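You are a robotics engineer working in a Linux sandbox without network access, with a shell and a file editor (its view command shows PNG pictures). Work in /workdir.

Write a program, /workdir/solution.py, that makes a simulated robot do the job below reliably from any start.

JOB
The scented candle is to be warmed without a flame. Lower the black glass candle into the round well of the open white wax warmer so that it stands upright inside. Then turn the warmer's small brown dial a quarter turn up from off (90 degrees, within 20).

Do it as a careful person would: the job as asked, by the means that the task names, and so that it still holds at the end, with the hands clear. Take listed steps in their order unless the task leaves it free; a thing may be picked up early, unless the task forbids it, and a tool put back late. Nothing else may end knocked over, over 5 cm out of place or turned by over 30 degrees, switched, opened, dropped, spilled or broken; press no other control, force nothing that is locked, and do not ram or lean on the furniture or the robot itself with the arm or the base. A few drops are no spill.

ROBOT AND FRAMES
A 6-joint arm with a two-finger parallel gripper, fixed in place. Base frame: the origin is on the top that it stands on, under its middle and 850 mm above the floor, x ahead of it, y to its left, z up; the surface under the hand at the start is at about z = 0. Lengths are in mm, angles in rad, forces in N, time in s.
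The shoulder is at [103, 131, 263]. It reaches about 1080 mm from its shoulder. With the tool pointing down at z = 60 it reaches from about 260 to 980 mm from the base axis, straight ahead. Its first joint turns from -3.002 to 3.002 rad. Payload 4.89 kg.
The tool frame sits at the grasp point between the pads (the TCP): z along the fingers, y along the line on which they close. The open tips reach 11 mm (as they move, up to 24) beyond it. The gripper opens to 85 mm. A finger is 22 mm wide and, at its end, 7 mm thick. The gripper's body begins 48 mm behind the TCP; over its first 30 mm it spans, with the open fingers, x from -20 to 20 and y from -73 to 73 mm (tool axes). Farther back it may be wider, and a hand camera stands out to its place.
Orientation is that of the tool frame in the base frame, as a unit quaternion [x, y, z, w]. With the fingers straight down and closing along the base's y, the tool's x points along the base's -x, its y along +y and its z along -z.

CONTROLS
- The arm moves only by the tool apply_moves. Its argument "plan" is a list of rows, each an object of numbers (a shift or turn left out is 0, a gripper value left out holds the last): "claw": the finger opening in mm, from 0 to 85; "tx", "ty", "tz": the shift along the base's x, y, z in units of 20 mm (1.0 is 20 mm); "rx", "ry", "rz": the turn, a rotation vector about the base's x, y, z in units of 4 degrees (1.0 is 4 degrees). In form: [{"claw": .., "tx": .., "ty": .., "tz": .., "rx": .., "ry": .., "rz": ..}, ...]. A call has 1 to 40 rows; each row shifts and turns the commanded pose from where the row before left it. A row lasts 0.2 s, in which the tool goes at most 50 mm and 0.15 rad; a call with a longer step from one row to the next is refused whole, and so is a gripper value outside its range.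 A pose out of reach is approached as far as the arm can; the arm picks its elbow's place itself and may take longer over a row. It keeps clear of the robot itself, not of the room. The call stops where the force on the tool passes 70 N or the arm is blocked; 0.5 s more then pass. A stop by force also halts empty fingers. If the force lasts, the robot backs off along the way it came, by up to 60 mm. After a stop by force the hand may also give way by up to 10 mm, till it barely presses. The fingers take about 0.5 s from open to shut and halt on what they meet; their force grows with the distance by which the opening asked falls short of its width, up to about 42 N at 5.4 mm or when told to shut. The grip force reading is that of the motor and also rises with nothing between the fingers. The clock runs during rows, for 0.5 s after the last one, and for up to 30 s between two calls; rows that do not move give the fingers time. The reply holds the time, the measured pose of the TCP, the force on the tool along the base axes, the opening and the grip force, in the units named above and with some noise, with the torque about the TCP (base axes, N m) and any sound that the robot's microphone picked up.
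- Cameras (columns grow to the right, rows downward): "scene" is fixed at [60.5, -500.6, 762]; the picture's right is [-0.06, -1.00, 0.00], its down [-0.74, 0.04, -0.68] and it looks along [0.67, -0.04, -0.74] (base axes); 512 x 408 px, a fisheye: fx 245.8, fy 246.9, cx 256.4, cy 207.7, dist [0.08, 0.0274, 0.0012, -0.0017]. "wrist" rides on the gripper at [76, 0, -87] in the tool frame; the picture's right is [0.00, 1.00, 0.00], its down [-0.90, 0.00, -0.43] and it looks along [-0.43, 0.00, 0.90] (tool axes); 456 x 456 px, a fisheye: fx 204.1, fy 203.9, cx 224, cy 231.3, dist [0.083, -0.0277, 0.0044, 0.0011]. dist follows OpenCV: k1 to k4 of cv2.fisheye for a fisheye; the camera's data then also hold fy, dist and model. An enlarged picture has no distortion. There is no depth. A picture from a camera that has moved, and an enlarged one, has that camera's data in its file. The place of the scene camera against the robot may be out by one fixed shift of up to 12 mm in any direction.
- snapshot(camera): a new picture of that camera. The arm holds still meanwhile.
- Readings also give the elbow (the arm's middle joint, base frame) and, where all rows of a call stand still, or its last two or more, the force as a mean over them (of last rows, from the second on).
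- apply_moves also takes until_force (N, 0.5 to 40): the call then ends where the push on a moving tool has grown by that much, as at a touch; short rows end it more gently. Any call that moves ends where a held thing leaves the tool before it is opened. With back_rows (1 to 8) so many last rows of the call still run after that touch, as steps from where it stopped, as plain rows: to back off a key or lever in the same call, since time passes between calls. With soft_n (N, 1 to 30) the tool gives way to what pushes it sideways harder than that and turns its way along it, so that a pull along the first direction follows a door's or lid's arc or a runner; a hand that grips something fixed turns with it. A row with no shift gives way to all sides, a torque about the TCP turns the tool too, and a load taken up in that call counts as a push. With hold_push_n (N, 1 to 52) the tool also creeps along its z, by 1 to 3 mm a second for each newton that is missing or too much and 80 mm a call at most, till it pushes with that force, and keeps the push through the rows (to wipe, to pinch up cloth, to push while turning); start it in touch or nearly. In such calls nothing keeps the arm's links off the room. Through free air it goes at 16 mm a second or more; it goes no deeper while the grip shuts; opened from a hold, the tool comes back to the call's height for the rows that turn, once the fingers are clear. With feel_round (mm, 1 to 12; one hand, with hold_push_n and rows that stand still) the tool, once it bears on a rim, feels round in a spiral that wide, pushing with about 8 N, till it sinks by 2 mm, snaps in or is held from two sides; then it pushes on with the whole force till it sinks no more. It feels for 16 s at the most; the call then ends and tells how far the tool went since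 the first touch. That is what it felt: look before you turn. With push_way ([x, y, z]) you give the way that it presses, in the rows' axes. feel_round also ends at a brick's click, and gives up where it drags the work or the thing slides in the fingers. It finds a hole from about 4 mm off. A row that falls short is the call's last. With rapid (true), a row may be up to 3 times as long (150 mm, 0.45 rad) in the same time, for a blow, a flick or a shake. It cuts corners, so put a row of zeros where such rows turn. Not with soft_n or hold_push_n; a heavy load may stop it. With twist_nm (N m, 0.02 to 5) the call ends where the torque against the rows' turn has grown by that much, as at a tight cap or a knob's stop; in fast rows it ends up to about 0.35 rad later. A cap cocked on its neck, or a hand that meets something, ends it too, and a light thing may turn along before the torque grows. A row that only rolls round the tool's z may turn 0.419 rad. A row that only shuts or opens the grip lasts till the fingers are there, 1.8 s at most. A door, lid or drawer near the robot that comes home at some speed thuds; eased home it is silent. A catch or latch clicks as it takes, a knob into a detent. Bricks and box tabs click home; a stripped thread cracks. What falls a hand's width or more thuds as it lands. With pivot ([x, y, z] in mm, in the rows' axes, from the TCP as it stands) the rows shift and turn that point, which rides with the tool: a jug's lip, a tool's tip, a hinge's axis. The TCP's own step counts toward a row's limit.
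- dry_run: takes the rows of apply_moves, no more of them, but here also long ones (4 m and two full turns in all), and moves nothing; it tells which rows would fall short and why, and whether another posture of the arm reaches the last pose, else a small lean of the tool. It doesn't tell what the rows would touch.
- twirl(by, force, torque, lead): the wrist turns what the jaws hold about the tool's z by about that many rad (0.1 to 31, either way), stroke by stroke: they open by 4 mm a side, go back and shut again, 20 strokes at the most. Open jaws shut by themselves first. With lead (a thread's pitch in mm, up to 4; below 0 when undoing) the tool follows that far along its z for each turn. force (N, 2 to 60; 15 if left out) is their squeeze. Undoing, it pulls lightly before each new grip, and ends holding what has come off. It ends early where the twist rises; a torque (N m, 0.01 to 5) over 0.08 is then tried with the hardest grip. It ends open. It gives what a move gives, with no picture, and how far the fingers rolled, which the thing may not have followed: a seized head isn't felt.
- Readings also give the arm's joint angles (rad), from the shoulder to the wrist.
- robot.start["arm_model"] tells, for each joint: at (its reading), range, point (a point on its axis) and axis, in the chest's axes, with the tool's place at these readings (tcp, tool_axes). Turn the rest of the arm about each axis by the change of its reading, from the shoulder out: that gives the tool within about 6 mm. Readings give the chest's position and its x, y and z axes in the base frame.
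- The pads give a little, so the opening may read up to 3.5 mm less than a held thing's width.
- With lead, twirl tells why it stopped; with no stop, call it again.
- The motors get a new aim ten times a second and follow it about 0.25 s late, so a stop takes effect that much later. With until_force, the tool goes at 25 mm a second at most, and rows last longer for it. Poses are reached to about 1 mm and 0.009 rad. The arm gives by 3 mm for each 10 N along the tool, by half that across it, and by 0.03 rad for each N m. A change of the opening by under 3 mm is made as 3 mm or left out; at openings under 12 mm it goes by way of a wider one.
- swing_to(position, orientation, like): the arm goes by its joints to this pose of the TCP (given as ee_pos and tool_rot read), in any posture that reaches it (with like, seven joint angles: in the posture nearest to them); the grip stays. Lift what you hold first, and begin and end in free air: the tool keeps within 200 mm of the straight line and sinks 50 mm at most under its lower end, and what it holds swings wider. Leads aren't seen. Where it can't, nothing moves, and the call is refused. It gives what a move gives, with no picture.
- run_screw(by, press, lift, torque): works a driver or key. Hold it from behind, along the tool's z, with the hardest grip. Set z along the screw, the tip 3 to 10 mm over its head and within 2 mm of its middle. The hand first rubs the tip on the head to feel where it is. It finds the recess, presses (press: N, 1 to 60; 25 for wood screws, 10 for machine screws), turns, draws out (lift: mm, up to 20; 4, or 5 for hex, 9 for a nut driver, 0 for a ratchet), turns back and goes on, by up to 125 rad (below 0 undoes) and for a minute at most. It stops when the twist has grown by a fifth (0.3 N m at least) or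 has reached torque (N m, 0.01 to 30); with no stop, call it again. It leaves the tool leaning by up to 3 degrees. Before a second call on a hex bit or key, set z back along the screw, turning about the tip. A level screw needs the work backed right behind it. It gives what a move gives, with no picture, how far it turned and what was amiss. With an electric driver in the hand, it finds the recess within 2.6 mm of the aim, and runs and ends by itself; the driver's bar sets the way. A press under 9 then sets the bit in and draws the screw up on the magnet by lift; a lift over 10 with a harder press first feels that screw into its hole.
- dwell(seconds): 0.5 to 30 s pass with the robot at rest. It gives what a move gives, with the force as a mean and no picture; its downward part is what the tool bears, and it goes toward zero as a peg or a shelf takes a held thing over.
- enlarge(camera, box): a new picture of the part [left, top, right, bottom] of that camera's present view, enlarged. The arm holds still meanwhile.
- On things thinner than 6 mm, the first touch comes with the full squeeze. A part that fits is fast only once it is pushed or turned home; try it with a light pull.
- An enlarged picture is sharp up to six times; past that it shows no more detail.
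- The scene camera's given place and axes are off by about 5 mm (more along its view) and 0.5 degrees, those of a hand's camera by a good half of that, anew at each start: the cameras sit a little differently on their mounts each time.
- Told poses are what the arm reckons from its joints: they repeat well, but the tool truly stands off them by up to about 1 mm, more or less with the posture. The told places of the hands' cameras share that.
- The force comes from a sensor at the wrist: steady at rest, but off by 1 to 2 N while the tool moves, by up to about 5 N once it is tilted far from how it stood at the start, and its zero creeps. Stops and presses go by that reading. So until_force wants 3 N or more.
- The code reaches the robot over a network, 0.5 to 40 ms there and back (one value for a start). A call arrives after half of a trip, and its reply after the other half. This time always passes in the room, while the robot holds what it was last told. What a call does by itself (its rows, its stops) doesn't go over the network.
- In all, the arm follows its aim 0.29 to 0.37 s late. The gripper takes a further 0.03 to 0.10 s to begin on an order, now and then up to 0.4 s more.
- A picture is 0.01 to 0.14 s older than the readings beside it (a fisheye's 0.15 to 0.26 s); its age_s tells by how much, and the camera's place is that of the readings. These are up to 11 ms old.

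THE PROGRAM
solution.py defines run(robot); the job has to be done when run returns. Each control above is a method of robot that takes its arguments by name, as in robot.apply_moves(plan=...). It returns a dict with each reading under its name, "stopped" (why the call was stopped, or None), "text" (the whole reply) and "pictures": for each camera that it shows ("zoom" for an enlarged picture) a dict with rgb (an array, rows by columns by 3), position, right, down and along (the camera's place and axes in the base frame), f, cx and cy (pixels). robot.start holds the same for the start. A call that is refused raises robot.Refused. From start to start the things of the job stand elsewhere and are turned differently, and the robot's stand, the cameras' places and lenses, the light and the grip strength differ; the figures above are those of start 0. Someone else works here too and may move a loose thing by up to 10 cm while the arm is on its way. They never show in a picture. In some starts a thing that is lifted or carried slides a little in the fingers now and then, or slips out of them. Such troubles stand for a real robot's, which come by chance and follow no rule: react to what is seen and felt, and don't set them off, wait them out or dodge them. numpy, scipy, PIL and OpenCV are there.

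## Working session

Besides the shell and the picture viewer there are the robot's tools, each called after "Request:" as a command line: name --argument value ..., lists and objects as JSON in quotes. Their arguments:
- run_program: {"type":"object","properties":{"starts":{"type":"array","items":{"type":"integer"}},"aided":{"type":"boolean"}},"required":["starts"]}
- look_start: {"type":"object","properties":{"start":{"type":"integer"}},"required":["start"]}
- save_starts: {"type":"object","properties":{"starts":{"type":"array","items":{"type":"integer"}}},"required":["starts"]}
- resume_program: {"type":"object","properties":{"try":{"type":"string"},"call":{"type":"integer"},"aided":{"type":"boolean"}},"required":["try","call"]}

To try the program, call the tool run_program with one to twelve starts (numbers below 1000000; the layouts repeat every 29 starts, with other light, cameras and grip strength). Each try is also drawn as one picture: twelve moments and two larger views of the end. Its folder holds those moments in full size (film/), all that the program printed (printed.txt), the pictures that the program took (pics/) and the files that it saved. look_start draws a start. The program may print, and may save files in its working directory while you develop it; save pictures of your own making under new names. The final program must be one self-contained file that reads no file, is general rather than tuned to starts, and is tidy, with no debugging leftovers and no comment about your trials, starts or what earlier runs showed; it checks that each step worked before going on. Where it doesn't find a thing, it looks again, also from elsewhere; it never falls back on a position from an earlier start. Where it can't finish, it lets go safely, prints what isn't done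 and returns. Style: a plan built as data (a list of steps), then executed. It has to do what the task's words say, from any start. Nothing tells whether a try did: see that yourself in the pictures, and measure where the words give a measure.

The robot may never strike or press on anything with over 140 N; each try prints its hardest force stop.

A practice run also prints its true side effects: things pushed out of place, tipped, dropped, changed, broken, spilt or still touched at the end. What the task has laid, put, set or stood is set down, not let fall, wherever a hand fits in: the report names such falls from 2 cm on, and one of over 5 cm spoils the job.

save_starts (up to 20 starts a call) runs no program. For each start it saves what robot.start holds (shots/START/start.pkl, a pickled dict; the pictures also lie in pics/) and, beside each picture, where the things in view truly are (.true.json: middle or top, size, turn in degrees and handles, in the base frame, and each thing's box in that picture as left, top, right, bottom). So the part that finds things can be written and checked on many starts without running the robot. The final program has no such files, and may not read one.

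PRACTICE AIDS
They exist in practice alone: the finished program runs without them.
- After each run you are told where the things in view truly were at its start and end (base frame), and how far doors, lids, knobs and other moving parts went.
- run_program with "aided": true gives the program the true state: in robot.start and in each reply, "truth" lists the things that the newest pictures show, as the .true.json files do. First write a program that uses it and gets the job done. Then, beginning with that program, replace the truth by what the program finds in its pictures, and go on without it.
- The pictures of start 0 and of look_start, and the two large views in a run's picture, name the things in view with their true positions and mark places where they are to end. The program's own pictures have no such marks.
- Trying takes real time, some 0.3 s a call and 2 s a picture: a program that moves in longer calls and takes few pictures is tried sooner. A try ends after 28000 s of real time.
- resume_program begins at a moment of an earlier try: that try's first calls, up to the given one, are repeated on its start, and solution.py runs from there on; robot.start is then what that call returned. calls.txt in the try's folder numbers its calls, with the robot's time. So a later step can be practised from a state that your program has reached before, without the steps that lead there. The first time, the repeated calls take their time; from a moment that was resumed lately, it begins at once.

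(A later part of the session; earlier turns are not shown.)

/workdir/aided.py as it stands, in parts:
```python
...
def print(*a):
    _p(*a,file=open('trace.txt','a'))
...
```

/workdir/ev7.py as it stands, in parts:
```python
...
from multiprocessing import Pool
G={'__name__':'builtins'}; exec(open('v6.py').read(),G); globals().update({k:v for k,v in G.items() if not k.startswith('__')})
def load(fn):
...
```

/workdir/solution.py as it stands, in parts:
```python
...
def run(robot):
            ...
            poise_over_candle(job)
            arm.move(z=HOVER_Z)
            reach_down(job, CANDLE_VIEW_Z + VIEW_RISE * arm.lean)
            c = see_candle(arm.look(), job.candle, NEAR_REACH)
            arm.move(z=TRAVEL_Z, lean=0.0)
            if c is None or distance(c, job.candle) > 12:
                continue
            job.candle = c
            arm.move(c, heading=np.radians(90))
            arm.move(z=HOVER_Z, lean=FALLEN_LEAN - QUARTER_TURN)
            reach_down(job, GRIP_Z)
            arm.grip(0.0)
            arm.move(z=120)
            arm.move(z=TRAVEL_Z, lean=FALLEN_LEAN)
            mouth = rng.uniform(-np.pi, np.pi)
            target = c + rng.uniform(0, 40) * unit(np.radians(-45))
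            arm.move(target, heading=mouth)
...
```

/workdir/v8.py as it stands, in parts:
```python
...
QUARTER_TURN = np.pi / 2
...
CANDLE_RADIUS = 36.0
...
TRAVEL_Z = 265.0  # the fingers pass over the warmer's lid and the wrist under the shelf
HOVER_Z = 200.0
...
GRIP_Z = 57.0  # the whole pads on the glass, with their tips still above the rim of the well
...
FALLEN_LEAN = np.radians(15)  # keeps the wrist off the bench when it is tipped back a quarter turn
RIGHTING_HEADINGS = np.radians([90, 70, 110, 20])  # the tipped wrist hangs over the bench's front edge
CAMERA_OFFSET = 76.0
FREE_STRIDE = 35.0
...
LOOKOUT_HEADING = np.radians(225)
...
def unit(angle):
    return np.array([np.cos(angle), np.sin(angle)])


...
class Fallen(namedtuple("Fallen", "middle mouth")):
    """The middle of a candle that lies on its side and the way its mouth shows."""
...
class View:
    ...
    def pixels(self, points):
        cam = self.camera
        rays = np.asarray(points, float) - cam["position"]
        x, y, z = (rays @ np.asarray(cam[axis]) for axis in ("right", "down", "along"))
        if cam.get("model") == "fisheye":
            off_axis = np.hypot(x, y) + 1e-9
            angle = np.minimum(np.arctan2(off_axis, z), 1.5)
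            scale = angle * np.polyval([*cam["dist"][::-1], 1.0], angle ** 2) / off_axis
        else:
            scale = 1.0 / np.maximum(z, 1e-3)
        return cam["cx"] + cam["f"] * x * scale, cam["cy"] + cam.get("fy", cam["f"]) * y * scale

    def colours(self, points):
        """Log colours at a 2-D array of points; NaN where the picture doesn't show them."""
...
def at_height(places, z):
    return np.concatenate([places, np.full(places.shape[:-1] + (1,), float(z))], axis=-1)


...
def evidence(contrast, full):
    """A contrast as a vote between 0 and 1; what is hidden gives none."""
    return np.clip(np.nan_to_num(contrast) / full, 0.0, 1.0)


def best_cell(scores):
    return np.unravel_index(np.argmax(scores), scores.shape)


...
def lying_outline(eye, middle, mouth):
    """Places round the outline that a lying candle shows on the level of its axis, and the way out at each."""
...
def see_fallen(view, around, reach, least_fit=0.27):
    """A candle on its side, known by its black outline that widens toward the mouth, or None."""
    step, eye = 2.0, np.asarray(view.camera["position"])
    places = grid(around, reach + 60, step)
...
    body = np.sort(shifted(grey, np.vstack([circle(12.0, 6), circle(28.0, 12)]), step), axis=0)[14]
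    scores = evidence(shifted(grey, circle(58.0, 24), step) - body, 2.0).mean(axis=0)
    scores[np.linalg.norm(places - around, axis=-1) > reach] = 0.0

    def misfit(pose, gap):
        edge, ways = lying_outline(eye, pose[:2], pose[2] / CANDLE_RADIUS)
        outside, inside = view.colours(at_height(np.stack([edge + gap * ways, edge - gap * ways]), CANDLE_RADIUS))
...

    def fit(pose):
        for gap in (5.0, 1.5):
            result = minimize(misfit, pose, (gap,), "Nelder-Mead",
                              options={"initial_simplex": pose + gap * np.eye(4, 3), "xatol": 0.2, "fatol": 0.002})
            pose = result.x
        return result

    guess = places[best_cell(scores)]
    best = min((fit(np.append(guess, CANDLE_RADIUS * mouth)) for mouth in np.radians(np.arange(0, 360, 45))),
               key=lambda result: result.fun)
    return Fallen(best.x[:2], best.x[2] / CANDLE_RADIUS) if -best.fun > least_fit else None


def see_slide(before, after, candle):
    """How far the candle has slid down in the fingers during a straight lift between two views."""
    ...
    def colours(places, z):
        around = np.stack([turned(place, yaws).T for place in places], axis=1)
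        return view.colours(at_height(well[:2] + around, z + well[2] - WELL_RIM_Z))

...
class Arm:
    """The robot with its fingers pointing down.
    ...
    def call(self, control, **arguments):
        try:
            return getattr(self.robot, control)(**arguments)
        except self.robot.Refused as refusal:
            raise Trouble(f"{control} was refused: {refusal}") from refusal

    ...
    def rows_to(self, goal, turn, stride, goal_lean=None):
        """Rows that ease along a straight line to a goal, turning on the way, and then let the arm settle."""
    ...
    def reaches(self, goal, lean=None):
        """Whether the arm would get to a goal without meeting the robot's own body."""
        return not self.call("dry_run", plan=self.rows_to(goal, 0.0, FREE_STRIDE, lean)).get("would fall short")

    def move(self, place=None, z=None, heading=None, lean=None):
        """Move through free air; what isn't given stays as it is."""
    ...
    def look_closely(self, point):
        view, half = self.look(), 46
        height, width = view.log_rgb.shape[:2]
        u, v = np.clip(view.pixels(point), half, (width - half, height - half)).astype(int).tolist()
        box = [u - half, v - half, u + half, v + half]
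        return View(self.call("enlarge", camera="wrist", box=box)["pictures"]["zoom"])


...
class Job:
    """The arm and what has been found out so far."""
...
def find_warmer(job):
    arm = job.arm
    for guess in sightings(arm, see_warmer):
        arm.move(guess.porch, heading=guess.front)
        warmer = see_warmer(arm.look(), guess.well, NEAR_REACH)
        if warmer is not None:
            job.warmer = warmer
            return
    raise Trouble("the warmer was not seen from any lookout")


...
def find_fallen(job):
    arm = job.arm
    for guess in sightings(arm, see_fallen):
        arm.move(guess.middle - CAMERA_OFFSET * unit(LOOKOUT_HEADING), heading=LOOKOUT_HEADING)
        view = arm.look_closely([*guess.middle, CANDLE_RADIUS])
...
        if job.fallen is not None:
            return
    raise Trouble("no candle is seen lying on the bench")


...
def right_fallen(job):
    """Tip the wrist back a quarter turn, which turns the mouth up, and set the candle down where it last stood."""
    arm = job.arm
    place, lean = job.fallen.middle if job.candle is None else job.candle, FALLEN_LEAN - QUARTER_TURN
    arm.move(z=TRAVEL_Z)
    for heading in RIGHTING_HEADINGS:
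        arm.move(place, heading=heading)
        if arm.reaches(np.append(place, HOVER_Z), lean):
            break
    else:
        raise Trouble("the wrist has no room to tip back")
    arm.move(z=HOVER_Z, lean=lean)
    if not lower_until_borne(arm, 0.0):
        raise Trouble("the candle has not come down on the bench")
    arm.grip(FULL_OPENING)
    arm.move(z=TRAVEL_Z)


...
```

Request:
run_program --starts '[167,169,172,175,180]'

```text
start 167: the program ran to its end; ended at 319 s after 140 calls; force stops 0; side effects: none; picture: runs/032_start167/film.png
truly, at the start (base frame, mm): scented candle middle [479.0, -526.0, 39.0], turned 20.0 degrees; wax pot top [772.0, -164.0, 60.0], turned -120.0 degrees; wax warmer dial middle [669.0, -136.0, 61.0], turned to 0.0 degrees (shut 0.0, open 180.0)
truly, at the end (base frame, mm): scented candle middle [767.0, -166.0, 99.0], turned -58.0 degrees; wax pot top [770.0, -165.0, 60.0], turned -120.0 degrees; wax warmer dial middle [667.0, -138.0, 61.0], turned to 90.7 degrees (shut 0.0, open 180.0); wax warmer lid middle [834.0, -202.0, 172.0], turned to 88.0 degrees (shut 0.0, open 88.0); nail lamp sixty second button middle [583.0, -29.0, 98.0], slid to -0.0 (shut 0.0, open 4.0); wax warmer middle [745.0, -150.0, 49.0], turned -120.0 degrees; nail lamp thirty second button middle [544.0, 11.0, 98.0], slid to -0.0 (shut 0.0, open 4.0); brush soap bottle pump middle [670.0, -383.0, 171.0], slid to -0.0 (shut 0.0, open 13.0); nail lamp middle [583.0, 11.0, 48.0], turned -45.0 degrees; nail lamp plug middle [776.0, 98.0, 150.0], turned -45.0 degrees; mouth guard middle [559.0, -240.0, 10.0], turned -45.0 degrees; nail tip stand middle [509.0, -127.0, 17.0], turned -45.0 degrees; wax warmer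 plug middle [946.0, -72.0, 150.0], turned -45.0 degrees; wax warmer cord middle [894.0, -174.0, 65.0]; nail polish bottle middle [484.0, -202.0, 38.0], turned -25.0 degrees; brush soap bottle middle [675.0, -378.0, 73.0], turned -45.0 degrees
truly, parts that move: wax warmer dial turns from 0 (shut) to 180 (open) degrees: 0 at the start, 0 to 90.7 on the way, 90.7 at the end; brush soap bottle pump slides from 0 (shut) to 13 (open) mm: -0 at the start, -0 to -0 on the way, -0 at the end; wax warmer lid turns from 0 (shut) to 88 (open) degrees: 88 at the start, 88 to 88 on the way, 88 at the end; nail lamp sixty second button slides from 0 (shut) to 4 (open) mm: -0 at the start, -0 to -0 on the way, -0 at the end; nail lamp thirty second button slides from 0 (shut) to 4 (open) mm: -0 at the start, -0 to -0 on the way, -0 at the end
harness: the hand is held up on its way down
harness: the hand is held up on its way down
harness: the hand is held up on its way down
harness: the hand is held up on its way down
harness: the hand is held up on its way down
Done: the candle stands in the well and the dial is seen at 90 degrees.

start 169: the program ran to its end; ended at 245 s after 129 calls; force stops 0; side effects: none; picture: runs/032_start169/film.png
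truly, at the start (base frame, mm): scented candle middle [477.0, -385.0, 39.0], turned -38.0 degrees; wax pot top [735.0, -99.0, 60.0], turned -45.0 degrees; wax warmer dial middle [682.0, -191.0, 61.0], turned to 0.0 degrees (shut 0.0, open 180.0); brush soap bottle pump middle [635.0, -348.0, 171.0], slid to -0.0 (shut 0.0, open 13.0); brush soap bottle middle [640.0, -343.0, 73.0], turned -45.0 degrees; make-up brush middle [720.0, -369.0, 82.0], turned -45.0 degrees; make-up brush middle [759.0, -358.0, 82.0], turned -45.0 degrees; soaking cup middle [587.0, -304.0, 35.0], turned -45.0 degrees; make-up brush middle [749.0, -398.0, 82.0], turned -45.0 degrees; mouth guard middle [523.0, -205.0, 10.0], turned -45.0 degrees; cleaning tablet middle [504.0, -266.0, 7.0], turned -45.0 degrees; wax warmer lid middle [787.0, -47.0, 172.0], turned to 88.0 degrees (shut 0.0, open 88.0); rinsing cup middle [619.0, -392.0, 30.0], turned -45.0 degrees; mouth guard dish middle [506.0, -223.0, 6.0], turned -45.0 degrees; cleaning tablet middle [483.0, -245.0, 7.0], turned -45.0 degrees; nail polish bottle middle [449.0, -166.0, 38.0], turned -25.0 degrees
truly, at the end (base frame, mm): scented candle middle [737.0, -100.0, 99.0], turned 109.0 degrees; wax pot top [735.0, -99.0, 60.0], turned -45.0 degrees; wax warmer dial middle [683.0, -191.0, 61.0], turned to 89.9 degrees (shut 0.0, open 180.0); brush soap bottle pump middle [635.0, -348.0, 171.0], slid to -0.0 (shut 0.0, open 13.0); wax warmer lid middle [787.0, -47.0, 172.0], turned to 88.0 degrees (shut 0.0, open 88.0); make-up brush middle [720.0, -369.0, 82.0], turned -45.0 degrees; wax warmer middle [714.0, -120.0, 49.0], turned -45.0 degrees; make-up brush middle [759.0, -358.0, 82.0], turned -45.0 degrees; brush soap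 bottle middle [640.0, -343.0, 73.0], turned -45.0 degrees; make-up brush middle [749.0, -398.0, 82.0], turned -45.0 degrees; soaking cup middle [593.0, -293.0, 35.0], turned -44.0 degrees; nail lamp sixty second button middle [548.0, 7.0, 98.0], slid to -0.0 (shut 0.0, open 4.0); wax warmer plug middle [911.0, -36.0, 150.0], turned -45.0 degrees; brush pot middle [743.0, -374.0, 43.0], turned -45.0 degrees; mouth guard middle [523.0, -205.0, 10.0], turned -45.0 degrees; brush washer start button middle [845.0, -303.0, 37.0], slid to -0.0 (shut 0.0, open 4.0)
truly, parts that move: wax warmer dial turns from 0 (shut) to 180 (open) degrees: 0 at the start, 0 to 89.9 on the way, 89.9 at the end; brush soap bottle pump slides from 0 (shut) to 13 (open) mm: -0 at the start, -0 to 1.6 on the way, -0 at the end; wax warmer lid turns from 0 (shut) to 88 (open) degrees: 88 at the start, 88 to 88 on the way, 88 at the end; nail lamp sixty second button slides from 0 (shut) to 4 (open) mm: -0 at the start, -0 to -0 on the way, -0 at the end; nail lamp thirty second button slides from 0 (shut) to 4 (open) mm: -0 at the start, -0 to -0 on the way, -0 at the end; top bench drawer slides from 0 (shut) to 400 (open) mm: 0 at the start, 0 to 0 on the way, 0 at the end; electric toothbrush button slides from 0 (shut) to 4 (open) mm: -0 at the start, -0 to -0 on the way, -0 at the end; uv steriliser lid turns from 0 (shut) to 105 (open) degrees: -0 at the start, -0 to -0 on the way, -0 at the end
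harness: laid at [ 508.7 -410.5   35.6] mouth -144
Could not find the candle: the candle was not seen standing on the bench from any lookout.
zoom [ 528. -398.] (array([ 527., -398.]), -144)
Could not stand the fallen candle up: the candle has slipped out of the fingers.
Could not grip the candle: the hand is held up on its way down.
Done: the candle stands in the well and the dial is seen at 90 degrees.

start 172: the program ran to its end; ended at 446 s after 219 calls; force stops 0; side effects: none; picture: runs/032_start172/film.png
truly, at the start (base frame, mm): scented candle middle [192.0, -290.0, 39.0], turned -77.0 degrees; wax pot top [770.0, -191.0, 60.0], turned -115.0 degrees; wax warmer dial middle [665.0, -174.0, 61.0], turned to 0.0 degrees (shut 0.0, open 180.0); day cream jar middle [651.0, 61.0, 624.0], turned -45.0 degrees; nail lamp thirty second button middle [544.0, 11.0, 98.0], slid to -0.0 (shut 0.0, open 4.0); cotton buds box middle [536.0, 171.0, 643.0], turned -47.0 degrees; nail lamp sixty second button middle [583.0, -29.0, 98.0], slid to -0.0 (shut 0.0, open 4.0); toothpaste tube middle [690.0, 5.0, 675.0], turned -50.0 degrees; night cream jar middle [476.0, 233.0, 624.0], turned -47.0 degrees; serum bottle middle [722.0, 38.0, 655.0], turned -41.0 degrees; nail lamp middle [583.0, 11.0, 48.0], turned -45.0 degrees; uv steriliser start button middle [410.0, 85.0, 43.0], slid to -0.0 (shut 0.0, open 4.0); nail tip stand middle [438.0, -56.0, 17.0], turned -45.0 degrees; cotton pad pack middle [748.0, -32.0, 675.0], turned -45.0 degrees; nail polish bottle middle [389.0, -106.0, 38.0], turned -35.0 degrees; nail polish bottle middle [414.0, -131.0, 38.0], turned -25.0 degrees
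truly, at the end (base frame, mm): scented candle middle [770.0, -188.0, 99.0], turned -159.0 degrees; wax warmer dial middle [665.0, -173.0, 61.0], turned to 90.1 degrees (shut 0.0, open 180.0); wax warmer lid middle [837.0, -221.0, 172.0], turned to 88.0 degrees (shut 0.0, open 88.0); brush soap bottle pump middle [670.0, -383.0, 171.0], slid to -0.0 (shut 0.0, open 13.0); nail lamp sixty second button middle [583.0, -29.0, 98.0], slid to -0.0 (shut 0.0, open 4.0); wax warmer middle [743.0, -178.0, 49.0], turned -115.0 degrees; nail lamp thirty second button middle [544.0, 11.0, 98.0], slid to -0.0 (shut 0.0, open 4.0); mouth guard middle [559.0, -240.0, 10.0], turned -45.0 degrees; brush soap bottle middle [675.0, -378.0, 73.0], turned -45.0 degrees; nail lamp middle [583.0, 11.0, 48.0], turned -45.0 degrees; soaking cup middle [622.0, -339.0, 35.0], turned -45.0 degrees; make-up brush middle [755.0, -404.0, 82.0], turned -45.0 degrees; nail tip stand middle [509.0, -127.0, 17.0], turned -45.0 degrees; nail polish bottle middle [484.0, -201.0, 38.0], turned -25.0 degrees; mouth guard dish middle [541.0, -258.0, 6.0], turned -45.0 degrees; make-up brush middle [795.0, -393.0, 82.0], turned -45.0 degrees
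truly, parts that move: wax warmer dial turns from 0 (shut) to 180 (open) degrees: 0 at the start, 0 to 90.1 on the way, 90.1 at the end; nail lamp thirty second button slides from 0 (shut) to 4 (open) mm: -0 at the start, -0 to -0 on the way, -0 at the end; nail lamp sixty second button slides from 0 (shut) to 4 (open) mm: -0 at the start, -0 to -0 on the way, -0 at the end; uv steriliser start button slides from 0 (shut) to 4 (open) mm: -0 at the start, -0 to -0 on the way, -0 at the end; brush soap bottle pump slides from 0 (shut) to 13 (open) mm: -0 at the start, -0 to -0 on the way, -0 at the end; wax warmer lid turns from 0 (shut) to 88 (open) degrees: 88 at the start, 88 to 88 on the way, 88 at the end; brush washer start button slides from 0 (shut) to 4 (open) mm: -0 at the start, -0 to -0 on the way, -0 at the end; uv steriliser lid turns from 0 (shut) to 105 (open) degrees: -0 at the start, -0 to -0 on the way, -0 at the end
harness: laid at [ 209.  -303.    32.3] mouth -136
Could not find the candle: the candle was not seen standing on the bench from any lookout.
zoom [ 221. -286.] (array([ 220., -287.]), -135)
Could not stand the fallen candle up: the candle has slipped out of the fingers.
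Could not find the candle: the candle was not seen standing on the bench from any lookout.
zoom [ 204. -294.] (array([ 203., -295.]), -134)
Could not lift the candle: the candle has slipped out of the fingers.
Could not lift the candle: the candle has slipped out of the fingers.
Done: the candle stands in the well and the dial is seen at 90 degrees.

start 175: the program ran to its end; ended at 266 s after 132 calls; force stops 0; side effects: none; picture: runs/032_start175/film.png
truly, at the start (base frame, mm): scented candle middle [357.0, -250.0, 39.0], turned 72.0 degrees; wax pot top [783.0, -162.0, 60.0], turned -40.0 degrees; wax warmer dial middle [738.0, -259.0, 61.0], turned to 0.0 degrees (shut 0.0, open 180.0); nail lamp sixty second button middle [583.0, -29.0, 98.0], slid to -0.0 (shut 0.0, open 4.0); nail lamp thirty second button middle [544.0, 11.0, 98.0], slid to -0.0 (shut 0.0, open 4.0); nail lamp middle [583.0, 11.0, 48.0], turned -45.0 degrees; nail lamp plug middle [776.0, 98.0, 150.0], turned -45.0 degrees; day cream jar middle [651.0, 61.0, 624.0], turned -45.0 degrees; wax warmer lid middle [830.0, -106.0, 172.0], turned to 88.0 degrees (shut 0.0, open 88.0); uv steriliser plug middle [607.0, 267.0, 150.0], turned -45.0 degrees; uv steriliser start button middle [410.0, 85.0, 43.0], slid to -0.0 (shut 0.0, open 4.0); nail tip stand middle [509.0, -127.0, 17.0], turned -45.0 degrees; nail tip stand middle [438.0, -57.0, 17.0], turned -45.0 degrees; clay mask tube middle [591.0, 101.0, 660.0], turned 141.0 degrees; toothpaste tube middle [690.0, 5.0, 675.0], turned -50.0 degrees; nail polish bottle middle [435.0, -152.0, 38.0], turned -45.0 degrees
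truly, at the end (base frame, mm): scented candle middle [783.0, -162.0, 99.0], turned 95.0 degrees; wax pot top [783.0, -162.0, 60.0], turned -40.0 degrees; wax warmer dial middle [738.0, -259.0, 61.0], turned to 89.4 degrees (shut 0.0, open 180.0); brush soap bottle pump middle [670.0, -383.0, 171.0], slid to -0.0 (shut 0.0, open 13.0); wax warmer lid middle [830.0, -106.0, 172.0], turned to 88.0 degrees (shut 0.0, open 88.0); make-up brush middle [795.0, -393.0, 82.0], turned -45.0 degrees; make-up brush middle [755.0, -405.0, 82.0], turned -45.0 degrees; brush soap bottle middle [675.0, -378.0, 73.0], turned -45.0 degrees; wax warmer middle [764.0, -185.0, 49.0], turned -40.0 degrees; make-up brush middle [784.0, -433.0, 82.0], turned -45.0 degrees; soaking cup middle [622.0, -339.0, 35.0], turned -45.0 degrees; brush pot middle [778.0, -410.0, 43.0], turned -45.0 degrees; brush washer start button middle [880.0, -339.0, 37.0], slid to -0.0 (shut 0.0, open 4.0); brush washer middle [897.0, -291.0, 63.0], turned -45.0 degrees; wax warmer plug middle [946.0, -72.0, 150.0], turned -45.0 degrees; rinsing cup middle [654.0, -428.0, 30.0], turned -45.0 degrees
truly, parts that move: wax warmer dial turns from 0 (shut) to 180 (open) degrees: 0 at the start, 0 to 89.4 on the way, 89.4 at the end; nail lamp sixty second button slides from 0 (shut) to 4 (open) mm: -0 at the start, -0 to -0 on the way, -0 at the end; nail lamp thirty second button slides from 0 (shut) to 4 (open) mm: -0 at the start, -0 to -0 on the way, -0 at the end; wax warmer lid turns from 0 (shut) to 88 (open) degrees: 88 at the start, 88 to 88 on the way, 88 at the end; uv steriliser start button slides from 0 (shut) to 4 (open) mm: -0 at the start, -0 to -0 on the way, -0 at the end; brush soap bottle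 pump slides from 0 (shut) to 13 (open) mm: -0 at the start, -0 to -0 on the way, -0 at the end; uv steriliser lid turns from 0 (shut) to 105 (open) degrees: -0 at the start, -0 to -0 on the way, -0 at the end; brush washer start button slides from 0 (shut) to 4 (open) mm: -0 at the start, -0 to -0 on the way, -0 at the end
harness: laid at [ 374.2 -264.3   35.7] mouth 165
Could not find the candle: the candle was not seen standing on the bench from any lookout.
zoom [ 393. -272.] (array([ 394., -268.]), 165)
Done: the candle stands in the well and the dial is seen at 90 degrees.

start 180: the program ran to its end; ended at 337 s after 151 calls; force stops 0; side effects: none; picture: runs/032_start180/film.png
truly, at the start (base frame, mm): scented candle middle [338.0, -205.0, 39.0], turned -116.0 degrees; wax pot top [771.0, -134.0, 60.0], turned -45.0 degrees; wax warmer dial middle [718.0, -227.0, 61.0], turned to 0.0 degrees (shut 0.0, open 180.0); brush soap bottle pump middle [670.0, -383.0, 171.0], slid to -0.0 (shut 0.0, open 13.0); brush soap bottle middle [675.0, -378.0, 73.0], turned -45.0 degrees; make-up brush middle [755.0, -404.0, 82.0], turned -45.0 degrees; soaking cup middle [622.0, -339.0, 35.0], turned -45.0 degrees; cleaning tablet middle [540.0, -302.0, 7.0], turned -45.0 degrees; cleaning tablet middle [518.0, -281.0, 7.0], turned -45.0 degrees; nail polish bottle middle [484.0, -201.0, 38.0], turned -25.0 degrees; mouth guard middle [559.0, -240.0, 10.0], turned -45.0 degrees; make-up brush middle [795.0, -393.0, 82.0], turned -45.0 degrees; cleaning tablet middle [497.0, -259.0, 7.0], turned -45.0 degrees; make-up brush middle [784.0, -433.0, 82.0], turned -45.0 degrees; mouth guard dish middle [541.0, -258.0, 6.0], turned -45.0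 degrees; rinsing cup middle [654.0, -428.0, 30.0], turned -45.0 degrees
truly, at the end (base frame, mm): scented candle middle [773.0, -136.0, 99.0], turned -89.0 degrees; wax pot top [771.0, -134.0, 60.0], turned -45.0 degrees; wax warmer dial middle [718.0, -227.0, 61.0], turned to 90.5 degrees (shut 0.0, open 180.0); brush soap bottle pump middle [670.0, -383.0, 171.0], slid to -0.0 (shut 0.0, open 13.0); wax warmer lid middle [822.0, -82.0, 172.0], turned to 88.0 degrees (shut 0.0, open 88.0); make-up brush middle [755.0, -404.0, 82.0], turned -45.0 degrees; wax warmer middle [750.0, -155.0, 49.0], turned -45.0 degrees; make-up brush middle [795.0, -393.0, 82.0], turned -45.0 degrees; brush soap bottle middle [675.0, -378.0, 73.0], turned -45.0 degrees; make-up brush middle [784.0, -433.0, 82.0], turned -45.0 degrees; soaking cup middle [622.0, -339.0, 35.0], turned -45.0 degrees; wax warmer plug middle [946.0, -72.0, 150.0], turned -45.0 degrees; nail lamp sixty second button middle [583.0, -29.0, 98.0], slid to -0.0 (shut 0.0, open 4.0); brush pot middle [778.0, -410.0, 43.0], turned -45.0 degrees; mouth guard middle [559.0, -240.0, 10.0], turned -45.0 degrees; brush washer start button middle [881.0, -338.0, 37.0], slid to -0.0 (shut 0.0, open 4.0)
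truly, parts that move: wax warmer dial turns from 0 (shut) to 180 (open) degrees: 0 at the start, 0 to 90.5 on the way, 90.5 at the end; brush soap bottle pump slides from 0 (shut) to 13 (open) mm: -0 at the start, -0 to -0 on the way, -0 at the end; nail lamp sixty second button slides from 0 (shut) to 4 (open) mm: -0 at the start, -0 to -0 on the way, -0 at the end; wax warmer lid turns from 0 (shut) to 88 (open) degrees: 88 at the start, 88 to 88 on the way, 88 at the end; nail lamp thirty second button slides from 0 (shut) to 4 (open) mm: -0 at the start, -0 to -0 on the way, -0 at the end; uv steriliser start button slides from 0 (shut) to 4 (open) mm: -0 at the start, -0 to -0 on the way, -0 at the end; uv steriliser lid turns from 0 (shut) to 105 (open) degrees: -0 at the start, -0 to -0 on the way, -0 at the end; brush washer start button slides from 0 (shut) to 4 (open) mm: -0 at the start, -0 to -0 on the way, -0 at the end
harness: the candle has slipped out of the fingers
harness: laid at [ 365.9 -217.7   37.9] mouth 8
Could not find the candle: the candle was not seen standing on the bench from any lookout.
zoom [ 352. -222.] (array([ 352., -219.]), 10)
Done: the candle stands in the well and the dial is seen at 92 degrees.
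```

```bash
cd /workdir && cp v7.py solution.py && python3 - <<'E'
def show(d,a,b):
    C=[l.split() for l in open(f'runs/{d}/calls.txt')]
    print(d,' '.join('%s:%s%.1f'%(C[i][0],C[i][3][0],float(C[i][1])-float(C[i-1][1])) for i in range(a,min(b,len(C)))))
show('032_start167',8,32)
for d in ('032_start169','032_start172','032_start175'):
    C=[l.split() for l in open(f'runs/{d}/calls.txt')]
    for i,c in enumerate(C[:-30]):
        if c[3]=='enlarge': show(d,i,i+18)
show('032_start180',10,36)
E
```

```text
032_start167 9:a4.4 10:s0.0 11:a1.8 12:d0.0 13:a1.9 14:a6.6 15:s0.0 16:a2.6 17:a6.4 18:a3.7 19:a4.9 20:a1.0 21:a0.9 22:a1.1 23:a4.1 24:s0.0 25:a6.4 26:s0.0 27:a2.9 28:d0.1 29:a1.8 30:a6.7 31:s0.0 32:a2.5
032_start169 59:e0.1 60:a2.2 61:a1.8 62:s0.1 63:a2.3 64:a8.6 65:a1.7 66:a1.6 67:a2.7 68:a1.0 69:a1.8 70:a1.2 71:a2.1 72:s0.0 73:a2.0 74:s0.0 75:a2.1 76:d0.0
032_start172 65:e0.1 66:a2.3 67:a1.8 68:s0.1 69:a2.3 70:a8.7 71:a1.7 72:a1.7 73:a1.9 74:a1.1 75:a2.3 76:a1.5 77:a2.1 78:s0.0 79:a4.3 80:s0.0 81:a3.1 82:s0.0
032_start172 104:e0.1 105:a2.3 106:a1.9 107:s0.0 108:a2.4 109:a8.7 110:a1.7 111:a1.7 112:a4.1 113:a6.2 114:d0.1 115:a4.7 116:a8.1 117:a1.1 118:a1.1 119:a2.7 120:a4.3 121:s0.0
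032_start175 61:e0.0 62:a3.8 63:a1.9 64:s0.0 65:a2.3 66:a8.6 67:a1.7 68:a1.6 69:a4.1 70:a4.2 71:d0.0 72:a4.7 73:a8.1 74:a1.2 75:a1.1 76:a2.6 77:a4.3 78:s0.0
032_start180 11:a2.5 12:s0.1 13:a1.9 14:d0.0 15:a1.9 16:a6.5 17:s0.1 18:a2.5 19:a6.1 20:a4.4 21:a8.6 22:a1.8 23:a1.8 24:a1.1 25:a2.5 26:a1.3 27:a4.3 28:s0.1 29:a6.4 30:s0.1 31:a1.7 32:d0.1 33:a1.9 34:a6.7 35:s0.0 36:a2.6
```

```bash
cd /workdir && cp v8.py solution.py && cat >> solution.py <<'E'


def run(robot):
    arm = Arm(robot); lean = FALLEN_LEAN - QUARTER_TURN
    for place in ((479, -526), (600, -560), (400, -520), (340, -205), (192, -290), (200, -200)):
        out = []
        for h in (110, 90, 70, 45, 20, 0):
            try:
                arm.move(place, TRAVEL_Z, heading=np.radians(h))
            except Trouble as t:
                out.append(f'{h}:T'); continue
            r = [arm.call("dry_run", plan=arm.rows_to(np.append(place, z), 0.0, FREE_STRIDE, lean)) for z in (HOVER_Z, 45.0)]
            out.append(f'{h}({np.degrees(arm.heading):.0f}):' + ''.join('x' if q.get("would fall short") else 'o' for q in r))
            if place[0] == 479 and h == 90: print(r[0]["text"][:330])
        print(place, ' '.join(out))
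E
```

```text
(no output)
```

Request:
run_program --starts '[167]'

```text
start 167: the program ran to its end; ended at 103 s after 108 calls; force stops 0; side effects: none; picture: runs/033_start167/film.png
truly, at the start (base frame, mm): scented candle middle [479.0, -526.0, 39.0], turned 20.0 degrees; wax pot top [772.0, -164.0, 60.0], turned -120.0 degrees; wax warmer dial middle [669.0, -136.0, 61.0], turned to 0.0 degrees (shut 0.0, open 180.0)
truly, at the end (base frame, mm): scented candle middle [479.0, -526.0, 39.0], turned 20.0 degrees; wax pot top [772.0, -164.0, 60.0], turned -120.0 degrees; wax warmer dial middle [669.0, -136.0, 61.0], turned to 0.0 degrees (shut 0.0, open 180.0); nail polish bottle middle [364.0, -81.0, 38.0], turned -45.0 degrees; nail polish bottle middle [389.0, -106.0, 38.0], turned -35.0 degrees; tongue scraper middle [255.0, -3.0, 7.0], turned -45.0 degrees; nail polish bottle middle [414.0, -131.0, 38.0], turned -25.0 degrees; nail polish bottle middle [435.0, -152.0, 38.0], turned -45.0 degrees; nail polish bottle middle [460.0, -177.0, 38.0], turned -35.0 degrees; grooming tray middle [283.0, 28.0, 6.0], turned -45.0 degrees; tweezers middle [255.0, 57.0, 8.0], turned -45.0 degrees; nail polish bottle middle [484.0, -202.0, 38.0], turned -25.0 degrees; nail tip stand middle [438.0, -57.0, 17.0], turned -45.0 degrees; pocket comb middle [315.0, 60.0, 7.0], turned -45.0 degrees; cleaning tablet middle [497.0, -260.0, 7.0], turned -45.0 degrees; nail tip stand middle [509.0, -127.0, 17.0], turned -45.0 degrees
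truly, parts that move: wax warmer dial turns from 0 (shut) to 180 (open) degrees: 0 at the start, 0 to 0 on the way, 0 at the end; brush soap bottle pump slides from 0 (shut) to 13 (open) mm: -0 at the start, -0 to -0 on the way, -0 at the end; electric toothbrush button slides from 0 (shut) to 4 (open) mm: -0 at the start, -0 to -0 on the way, -0 at the end
would fall short: row 15 (row 15: joint 3 at its end (1 is at the shoulder); short by 3.0 mm and 0.052 rad; no clear posture reaches the last pose from here; it does with the tool turned by [0.0, -0.14, -0.506] rad about the base axes)
(479, -526) 110(110):xx 90(90):xx 70(70):oo 45(45):oo 20(20):oo 0(-0):oo
(600, -560) 110(110):xx 90(90):xx 70(70):xx 45(45):oo 20(20):oo 0(-0):oo
(400, -520) 110(110):oo 90(90):oo 70(70):oo 45(45):oo 20(20):oo 0(0):oo
(340, -205) 110(110):oo 90(90):oo 70(70):oo 45(45):oo 20(20):oo 0(-0):xx
(192, -290) 110(110):oo 90(90):oo 70(70):oo 45(45):xx 20(20):xx 0(0):xx
(200, -200) 110(110):ox 90(90):ox 70(70):ox 45(45):xx 20(20):xx 0(-0):xx
```

```bash
cd /workdir && python3 - <<'E'
s=open('v8.py').read()
def rep(a,b):
    global s
    assert s.count(a)==1,a
    s=s.replace(a,b)
rep("np.radians([90, 70, 110, 20])","np.radians([90, 70, 45])")
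rep('''    arm = job.arm
    place, lean = job.fallen.middle if job.candle is None else job.candle, FALLEN_LEAN - QUARTER_TURN
''','''    arm, lean = job.arm, FALLEN_LEAN - QUARTER_TURN
''')
rep('''        arm.move(place, heading=heading)
        if arm.reaches(np.append(place, HOVER_Z), lean):
''','''        arm.move(job.candle, heading=heading)
        if all(arm.reaches(np.append(job.candle, z), lean) for z in (HOVER_Z, GRIP_Z - 12.0)):
''')
rep('''        if job.fallen is not None:
            return
''','''        if job.fallen is not None:
            job.candle = job.fallen.middle if job.candle is None else job.candle
            return
''')
open('v8.py','w').write(s)
E
awk 'length>120{print FILENAME": "FNR}' v8.py; cp v8.py solution.py; python3 -c "import solution"
```

```text
(no output)
```

Request:
run_program --starts '[178]'

```text
start 178: the program ran to its end; ended at 95 s after 56 calls; force stops 0; side effects: none; picture: runs/034_start178/film.png
truly, at the start (base frame, mm): scented candle middle [519.0, -403.0, 39.0], turned 104.0 degrees; wax pot top [806.0, -170.0, 60.0], turned -45.0 degrees; wax warmer dial middle [753.0, -262.0, 61.0], turned to 0.0 degrees (shut 0.0, open 180.0); brush soap bottle pump middle [706.0, -419.0, 171.0], slid to -0.0 (shut 0.0, open 13.0); nail polish bottle middle [520.0, -237.0, 38.0], turned -25.0 degrees; nail polish bottle middle [495.0, -212.0, 38.0], turned -35.0 degrees; nail polish bottle middle [470.0, -187.0, 38.0], turned -45.0 degrees; cleaning tablet middle [532.0, -295.0, 7.0], turned -45.0 degrees; cleaning tablet middle [554.0, -316.0, 7.0], turned -45.0 degrees; nail polish bottle middle [449.0, -166.0, 38.0], turned -25.0 degrees; cleaning tablet middle [575.0, -337.0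, 7.0], turned -45.0 degrees; mouth guard dish middle [576.0, -293.0, 6.0], turned -45.0 degrees; mouth guard middle [594.0, -276.0, 10.0], turned -45.0 degrees; nail polish bottle middle [424.0, -141.0, 38.0], turned -35.0 degrees; soaking cup middle [658.0, -375.0, 35.0], turned -45.0 degrees; brush soap bottle middle [711.0, -414.0, 73.0], turned -45.0 degrees
truly, at the end (base frame, mm): scented candle middle [804.0, -169.0, 99.0], turned 96.0 degrees; wax pot top [806.0, -170.0, 60.0], turned -44.0 degrees; wax warmer dial middle [754.0, -263.0, 61.0], turned to 89.4 degrees (shut 0.0, open 180.0); brush soap bottle pump middle [706.0, -419.0, 171.0], slid to -0.0 (shut 0.0, open 13.0); wax warmer lid middle [857.0, -118.0, 172.0], turned to 88.0 degrees (shut 0.0, open 88.0); make-up brush middle [790.0, -440.0, 82.0], turned -45.0 degrees; make-up brush middle [830.0, -429.0, 82.0], turned -45.0 degrees; wax warmer middle [785.0, -191.0, 49.0], turned -44.0 degrees; brush soap bottle middle [711.0, -414.0, 73.0], turned -45.0 degrees; make-up brush middle [819.0, -469.0, 82.0], turned -45.0 degrees; soaking cup middle [658.0, -375.0, 35.0], turned -45.0 degrees; wax warmer plug middle [982.0, -107.0, 150.0], turned -45.0 degrees; nail lamp sixty second button middle [619.0, -64.0, 98.0], slid to -0.0 (shut 0.0, open 4.0); brush pot middle [813.0, -445.0, 43.0], turned -45.0 degrees; mouth guard middle [594.0, -276.0, 10.0], turned -45.0 degrees; brush washer start button middle [916.0, -374.0, 37.0], slid to -0.0 (shut 0.0, open 4.0)
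truly, parts that move: wax warmer dial turns from 0 (shut) to 180 (open) degrees: 0 at the start, 0 to 89.4 on the way, 89.4 at the end; brush soap bottle pump slides from 0 (shut) to 13 (open) mm: -0 at the start, -0 to -0 on the way, -0 at the end; nail lamp sixty second button slides from 0 (shut) to 4 (open) mm: -0 at the start, -0 to -0 on the way, -0 at the end; wax warmer lid turns from 0 (shut) to 88 (open) degrees: 88 at the start, 88 to 88 on the way, 88 at the end; nail lamp thirty second button slides from 0 (shut) to 4 (open) mm: -0 at the start, -0 to -0 on the way, -0 at the end; brush washer start button slides from 0 (shut) to 4 (open) mm: -0 at the start, -0 to -0 on the way, -0 at the end
Done: the candle stands in the well and the dial is seen at 88 degrees.
```

```bash
cd /workdir && cat > false_wrap.txt <<'E'


_run9 = run
def run(robot):
    _run9(robot)
    arm = Arm(robot); arm.reading = robot.dwell(seconds=0.5)
    out = []
    for place in ((540, -275), (580, -290), (583, 5), (625, -340), (770, -140), (780, -410), (300, 20), (890, -300)):
        try:
            place = np.array(place, float)
            arm.move(place - CAMERA_OFFSET * unit(LOOKOUT_HEADING) * (place[0] < 700), TRAVEL_Z, LOOKOUT_HEADING)
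            view = arm.look_closely([*place, CANDLE_RADIUS])
            out.append(next((t for t in (0.42, 0.35, 0.3, 0.25, 0.2) if see_fallen(view, place, 30.0, t)), 0))
        except Trouble as t:
            out.append('T')
    print('false zoom scores above', out)
    job = Job(arm)
    try:
        find_fallen(job); print('FALSE FIND', job.fallen)
    except Trouble as t:
        print('rightly:', t)
E
cat v8.py false_wrap.txt > solution.py; python3 -c "import solution"
```

```text
(no output)
```

Request:
resume_program --try "029_start178" --call 28

```text
start 178: the program ran to its end; ended at 298 s after 145 calls; force stops 0; side effects: none; picture: runs/035_start178/film.png
truly, at the start (base frame, mm): scented candle middle [519.0, -403.0, 39.0], turned 104.0 degrees; wax pot top [806.0, -170.0, 60.0], turned -45.0 degrees; wax warmer dial middle [753.0, -262.0, 61.0], turned to 0.0 degrees (shut 0.0, open 180.0); brush soap bottle pump middle [706.0, -419.0, 171.0], slid to -0.0 (shut 0.0, open 13.0); nail polish bottle middle [520.0, -237.0, 38.0], turned -25.0 degrees; nail polish bottle middle [495.0, -212.0, 38.0], turned -35.0 degrees; nail polish bottle middle [470.0, -187.0, 38.0], turned -45.0 degrees; cleaning tablet middle [532.0, -295.0, 7.0], turned -45.0 degrees; cleaning tablet middle [554.0, -316.0, 7.0], turned -45.0 degrees; nail polish bottle middle [449.0, -166.0, 38.0], turned -25.0 degrees; cleaning tablet middle [575.0, -337.0, 7.0], turned -45.0 degrees; mouth guard dish middle [576.0, -293.0, 6.0], turned -45.0 degrees; mouth guard middle [594.0, -276.0, 10.0], turned -45.0 degrees; nail polish bottle middle [424.0, -141.0, 38.0], turned -35.0 degrees; soaking cup middle [658.0, -375.0, 35.0], turned -45.0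 degrees; brush soap bottle middle [711.0, -414.0, 73.0], turned -45.0 degrees
truly, at the end (base frame, mm): scented candle middle [803.0, -170.0, 99.0], turned 55.0 degrees; wax pot top [806.0, -170.0, 60.0], turned -45.0 degrees; wax warmer dial middle [754.0, -263.0, 61.0], turned to 89.6 degrees (shut 0.0, open 180.0); uv steriliser start button middle [445.0, 50.0, 43.0], slid to -0.0 (shut 0.0, open 4.0); uv steriliser lid middle [438.0, 169.0, 64.0], turned to -0.0 degrees (shut 0.0, open 105.0); pocket comb middle [350.0, 25.0, 7.0], turned -45.0 degrees; uv steriliser middle [423.0, 155.0, 29.0], turned -45.0 degrees; nail lamp thirty second button middle [579.0, -25.0, 98.0], slid to -0.0 (shut 0.0, open 4.0); tweezers middle [290.0, 21.0, 8.0], turned -45.0 degrees; grooming tray middle [318.0, -7.0, 6.0], turned -45.0 degrees; tongue scraper middle [290.0, -38.0, 7.0], turned -45.0 degrees; nail polish bottle middle [400.0, -117.0, 38.0], turned -45.0 degrees; nail tip stand middle [474.0, -92.0, 17.0], turned -45.0 degrees; nail polish bottle middle [424.0, -141.0, 38.0], turned -35.0 degrees; nail lamp sixty second button middle [619.0, -64.0, 98.0], slid to -0.0 (shut 0.0, open 4.0); ultrasonic cleaner start button middle [229.0, 269.0, 78.0], slid to -0.0 (shut 0.0, open 4.0)
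truly, parts that move: wax warmer dial turns from 0 (shut) to 180 (open) degrees: 0 at the start, 0 to 89.6 on the way, 89.6 at the end; brush soap bottle pump slides from 0 (shut) to 13 (open) mm: -0 at the start, -0 to -0 on the way, -0 at the end; nail lamp sixty second button slides from 0 (shut) to 4 (open) mm: -0 at the start, -0 to -0 on the way, -0 at the end; wax warmer lid turns from 0 (shut) to 88 (open) degrees: 88 at the start, 88 to 88 on the way, 88 at the end; nail lamp thirty second button slides from 0 (shut) to 4 (open) mm: -0 at the start, -0 to -0 on the way, -0 at the end; uv steriliser start button slides from 0 (shut) to 4 (open) mm: -0 at the start, -0 to -0 on the way, -0 at the end; uv steriliser lid turns from 0 (shut) to 105 (open) degrees: -0 at the start, -0 to -0 on the way, -0 at the end; ultrasonic cleaner start button slides from 0 (shut) to 4 (open) mm: -0 at the start, -0 to -0 on the way, -0 at the end
Could not find the candle: the candle was not seen standing on the bench from any lookout.
Done: the candle stands in the well and the dial is seen at 88 degrees.
false zoom scores above [0.3, 0, 0.3, 0, 0, 0, 0.25, 0]
rightly: no candle is seen lying on the bench
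```

```bash
cd /workdir && cp v8.py solution.py && cat > /tmp/f6.py <<'E'
import json, glob, numpy as np
from PIL import Image
def load(f):
    p=json.load(open(f)); p['rgb']=np.array(Image.open(f[:-5]+'.png').convert('RGB')); return p
src=open('/workdir/v8.py').read().replace("if -best.fun > least_fit else None",", -best.fun")
G={'__name__':'builtins'}; exec(src,G)
for f in sorted(glob.glob('/workdir/runs/03[25]_*/pics/*_zoom.json')):
    p=load(f)
    if p['position'][2]<330: continue
    c=np.array(p['position'])+np.array(p['along'])*(p['position'][2]-36)/-p['along'][2]
    r,s=G['see_fallen'](G['View'](p),c[:2],30); print(f[14:26],np.round(r.middle),round(float(s),2),end=' | ')
E
python3 /tmp/f6.py; echo; diff v7.py v8.py | grep -c '^>' ; sed -n '/^def lying_outline/,/^def see_slide/p;/^def find_fallen/,/^def dial_sightings/p' v8.py; python3 -m pyflakes v8.py 2>&1 | head -5
```

```text
032_start169 [ 527. -398.] 0.6 | 032_start172 [ 220. -287.] 0.55 | 032_start172 [ 203. -295.] 0.54 | 032_start175 [ 393. -268.] 0.55 | 032_start180 [ 360. -210.] 0.3 | 035_start178 [ 484. -382.] 0.62 | 035_start178 [ 570. -276.] 0.19 | 035_start178 [ 592. -280.] 0.19 | 035_start178 [604.  12.] 0.09 | 035_start178 [ 648. -307.] 0.08 | 035_start178 [ 789. -156.] 0.14 | 035_start178 [ 825. -379.] 0.05 | 035_start178 [312.  34.] 0.28 | 035_start178 [ 953. -297.] 0.06 | 
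120
def lying_outline(eye, middle, mouth):
    """Places round the outline that a lying candle shows on the level of its axis, and the way out at each."""
    across, up = circle(1.0, 36).T
    ends = np.concatenate([
        np.column_stack([middle + turned((np.full(36, along), radius * across), mouth).T, radius * (1 + up)])
        for along, radius in ((CANDLE_HEIGHT / 2, CANDLE_RADIUS), (-CANDLE_HEIGHT / 2, CANDLE_FOOT_RADIUS))])
    flat = eye[:2] + (ends[:, :2] - eye[:2]) * (eye[2] - CANDLE_RADIUS) / (eye[2] - ends[:, 2:])
    corners = flat[ConvexHull(flat).vertices]
    corners = np.vstack([corners, corners[:1]])
    lengths = np.append(0.0, np.linalg.norm(np.diff(corners, axis=0), axis=1).cumsum())
    places = np.stack([np.interp(np.linspace(0, lengths[-1], 120), lengths, axis) for axis in corners.T], axis=-1)
    ways = turned(np.gradient(places, axis=0).T, -QUARTER_TURN).T
    return places, ways / np.linalg.norm(ways, axis=1, keepdims=True)


def see_fallen(view, around, reach, least_fit=0.27):
    """A candle on its side, known by its black outline that widens toward the mouth, or None."""
    step, eye = 2.0, np.asarray(view.camera["position"])
    places = grid(around, reach + 60, step)
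    grey = view.colours(at_height(places, CANDLE_RADIUS)).max(axis=-1)
    body = np.sort(shifted(grey, np.vstack([circle(12.0, 6), circle(28.0, 12)]), step), axis=0)[14]
    scores = evidence(shifted(grey, circle(58.0, 24), step) - body, 2.0).mean(axis=0)
    scores[np.linalg.norm(places - around, axis=-1) > reach] = 0.0

    def misfit(pose, gap):
        edge, ways = lying_outline(eye, pose[:2], pose[2] / CANDLE_RADIUS)
        outside, inside = view.colours(at_height(np.stack([edge + gap * ways, edge - gap * ways]), CANDLE_RADIUS))
        return -evidence((outside - inside).min(axis=-1), 1.5).mean()

    def fit(pose):
        for gap in (5.0, 1.5):
            result = minimize(misfit, pose, (gap,), "Nelder-Mead",
                              options={"initial_simplex": pose + gap * np.eye(4, 3), "xatol": 0.2, "fatol": 0.002})
            pose = result.x
        return result

    guess = places[best_cell(scores)]
    best = min((fit(np.append(guess, CANDLE_RADIUS * mouth)) for mouth in np.radians(np.arange(0, 360, 45))),
               key=lambda result: result.fun)
    return Fallen(best.x[:2], best.x[2] / CANDLE_RADIUS) if -best.fun > least_fit else None


def see_slide(before, after, candle):
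def find_fallen(job):
    arm = job.arm
    for guess in sightings(arm, see_fallen):
        arm.move(guess.middle - CAMERA_OFFSET * unit(LOOKOUT_HEADING), heading=LOOKOUT_HEADING)
        view = arm.look_closely([*guess.middle, CANDLE_RADIUS])
        job.fallen = see_fallen(view, guess.middle, 20.0, least_fit=0.42)
        if job.fallen is not None:
            job.candle = job.fallen.middle if job.candle is None else job.candle
            return
    raise Trouble("no candle is seen lying on the bench")


def grip_fallen(job):
    """Take the candle across its width, with the wrist leaning toward its mouth."""
    arm = job.arm
    arm.move(job.fallen.grip_place, heading=job.fallen.mouth)
    arm.move(z=HOVER_Z)
    fallen = see_fallen(arm.look(), job.fallen.middle, 20.0)
    if fallen is None or distance(fallen.middle, job.fallen.middle) > 12.0:
        raise Trouble("the candle is no longer where it was seen")
    arm.move(job.fallen._replace(middle=fallen.middle).grip_place, lean=FALLEN_LEAN)
    reach_down(job, FALLEN_GRIP_Z)
    arm.grip(0.0)
    if not arm.holds_candle:
        raise Trouble("the fingers have not closed on the candle")


def right_fallen(job):
    """Tip the wrist back a quarter turn, which turns the mouth up, and set the candle down where it last stood."""
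    arm, lean = job.arm, FALLEN_LEAN - QUARTER_TURN
    arm.move(z=TRAVEL_Z)
    for heading in RIGHTING_HEADINGS:
        arm.move(job.candle, heading=heading)
        if all(arm.reaches(np.append(job.candle, z), lean) for z in (HOVER_Z, GRIP_Z - 12.0)):
            break
    else:
        raise Trouble("the wrist has no room to tip back")
    arm.move(z=HOVER_Z, lean=lean)
    if not lower_until_borne(arm, 0.0):
        raise Trouble("the candle has not come down on the bench")
    arm.grip(FULL_OPENING)
    arm.move(z=TRAVEL_Z)


def dial_sightings(job):
python3.13: No module named pyflakes
```

```bash
cd /workdir && cat > /tmp/f7.py <<'E'
import json, glob, numpy as np
from PIL import Image
def load(f):
    p=json.load(open(f)); p['rgb']=np.array(Image.open(f[:-5]+'.png').convert('RGB')); return p
src=open('/workdir/v8.py').read().replace("if -best.fun > least_fit else None",", -best.fun")
G={'__name__':'builtins'}; exec(src,G)
rng=np.random.default_rng(0)
for d,c in (('032_start180',(352,-219)),('032_start175',(394,-268)),('032_start172',(220,-287))):
    p=load(sorted(glob.glob(f'/workdir/runs/{d}/pics/*_zoom.json'))[0]); v=G['View'](p); out=[]
    for k in range(10):
        r,s=G['see_fallen'](v,np.array(c)+rng.uniform(-8,8,2),20); out.append('%.2f/%d/%.0f'%(s,np.degrees(r.mouth)%360,G['distance'](r.middle,c)))
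    print(d,' '.join(out))
E
python3 /tmp/f7.py
```

```text
032_start180 0.50/10/0 0.53/6/1 0.47/189/3 0.53/6/1 0.51/9/0 0.51/9/0 0.51/9/0 0.51/9/0 0.51/9/0 0.53/6/1
032_start175 0.55/165/1 0.56/165/1 0.56/165/1 0.55/165/1 0.56/165/1 0.56/165/1 0.55/165/1 0.56/165/1 0.56/165/1 0.56/165/1
032_start172 0.55/224/0 0.55/224/0 0.55/224/0 0.55/224/0 0.55/224/0 0.55/224/0 0.55/224/0 0.55/224/0 0.55/225/1 0.55/224/0
```

```bash
cd /workdir && python3 - <<'E'
s=open('v8.py').read()
def rep(a,b):
    global s
    assert s.count(a)==1,a
    s=s.replace(a,b)
i=s.index("    def misfit(pose, gap):"); j=s.index("def see_slide(")
s=s[:i]+'''    def misfit(pose, gap):
        edge, ways = lying_outline(eye, pose[:2], np.radians(pose[2]))
        outside, inside = view.colours(at_height(np.stack([edge + gap * ways, edge - gap * ways]), CANDLE_RADIUS))
        return -evidence((outside - inside).min(axis=-1), 1.5).mean()

    def fit(pose, gap):
        options = {"initial_simplex": pose + gap * np.eye(4, 3), "xatol": 0.2, "fatol": 0.002}
        return minimize(misfit, pose, (gap,), "Nelder-Mead", options=options)

    pose = np.append(places[best_cell(scores)], 0.0)
    either_end = (-3, 0, 3, 177, 180, 183)
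    for gap, turns in ((6.0, range(0, 180, 20)), (3.0, either_end), (1.5, either_end)):
        best = min((fit(pose + (0, 0, turn), gap) for turn in turns), key=lambda result: result.fun)
        pose = best.x
    return Fallen(pose[:2], np.radians(pose[2])) if -best.fun > least_fit else None


'''+s[j:]
open('v8.py','w').write(s)
E
sed -i "s/(('032_start180',(352,-219))/(('032_start169',(527,-398)),('035_start178',(484,-382)),('032_start180',(352,-219))/" /tmp/f7.py; time python3 /tmp/f7.py; cp v8.py solution.py; awk 'length>120{print FILENAME": "FNR}' v8.py
```

```text
032_start169 0.60/215/1 0.60/215/1 0.60/215/1 0.60/215/1 0.60/215/0 0.60/215/0 0.60/215/1 0.60/215/1 0.60/215/1 0.60/215/0
035_start178 0.62/145/0 0.62/145/0 0.62/145/0 0.62/145/0 0.62/145/0 0.62/145/0 0.62/145/0 0.62/145/0 0.62/145/0 0.62/145/0
032_start180 0.53/6/1 0.52/6/1 0.53/6/1 0.53/6/1 0.53/6/1 0.53/6/1 0.53/6/1 0.53/6/1 0.53/6/1 0.53/6/1
032_start175 0.56/165/1 0.56/165/1 0.56/165/1 0.56/165/1 0.56/165/1 0.56/165/1 0.56/165/1 0.56/165/1 0.56/165/1 0.56/165/1
032_start172 0.55/225/0 0.55/224/0 0.55/224/0 0.55/224/0 0.55/224/0 0.55/224/1 0.55/224/1 0.55/224/0 0.55/224/1 0.55/224/0
real	0m15.218s
user	0m15.295s
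sys	0m0.088s
```

```bash
cd /workdir && (cat v8.py; sed 's/SEED/7/; s/heading=np.radians(90)/heading=np.radians(70)/' lay_wrap.txt) > solution.py; python3 -c "import solution"
```

```text
(no output)
```

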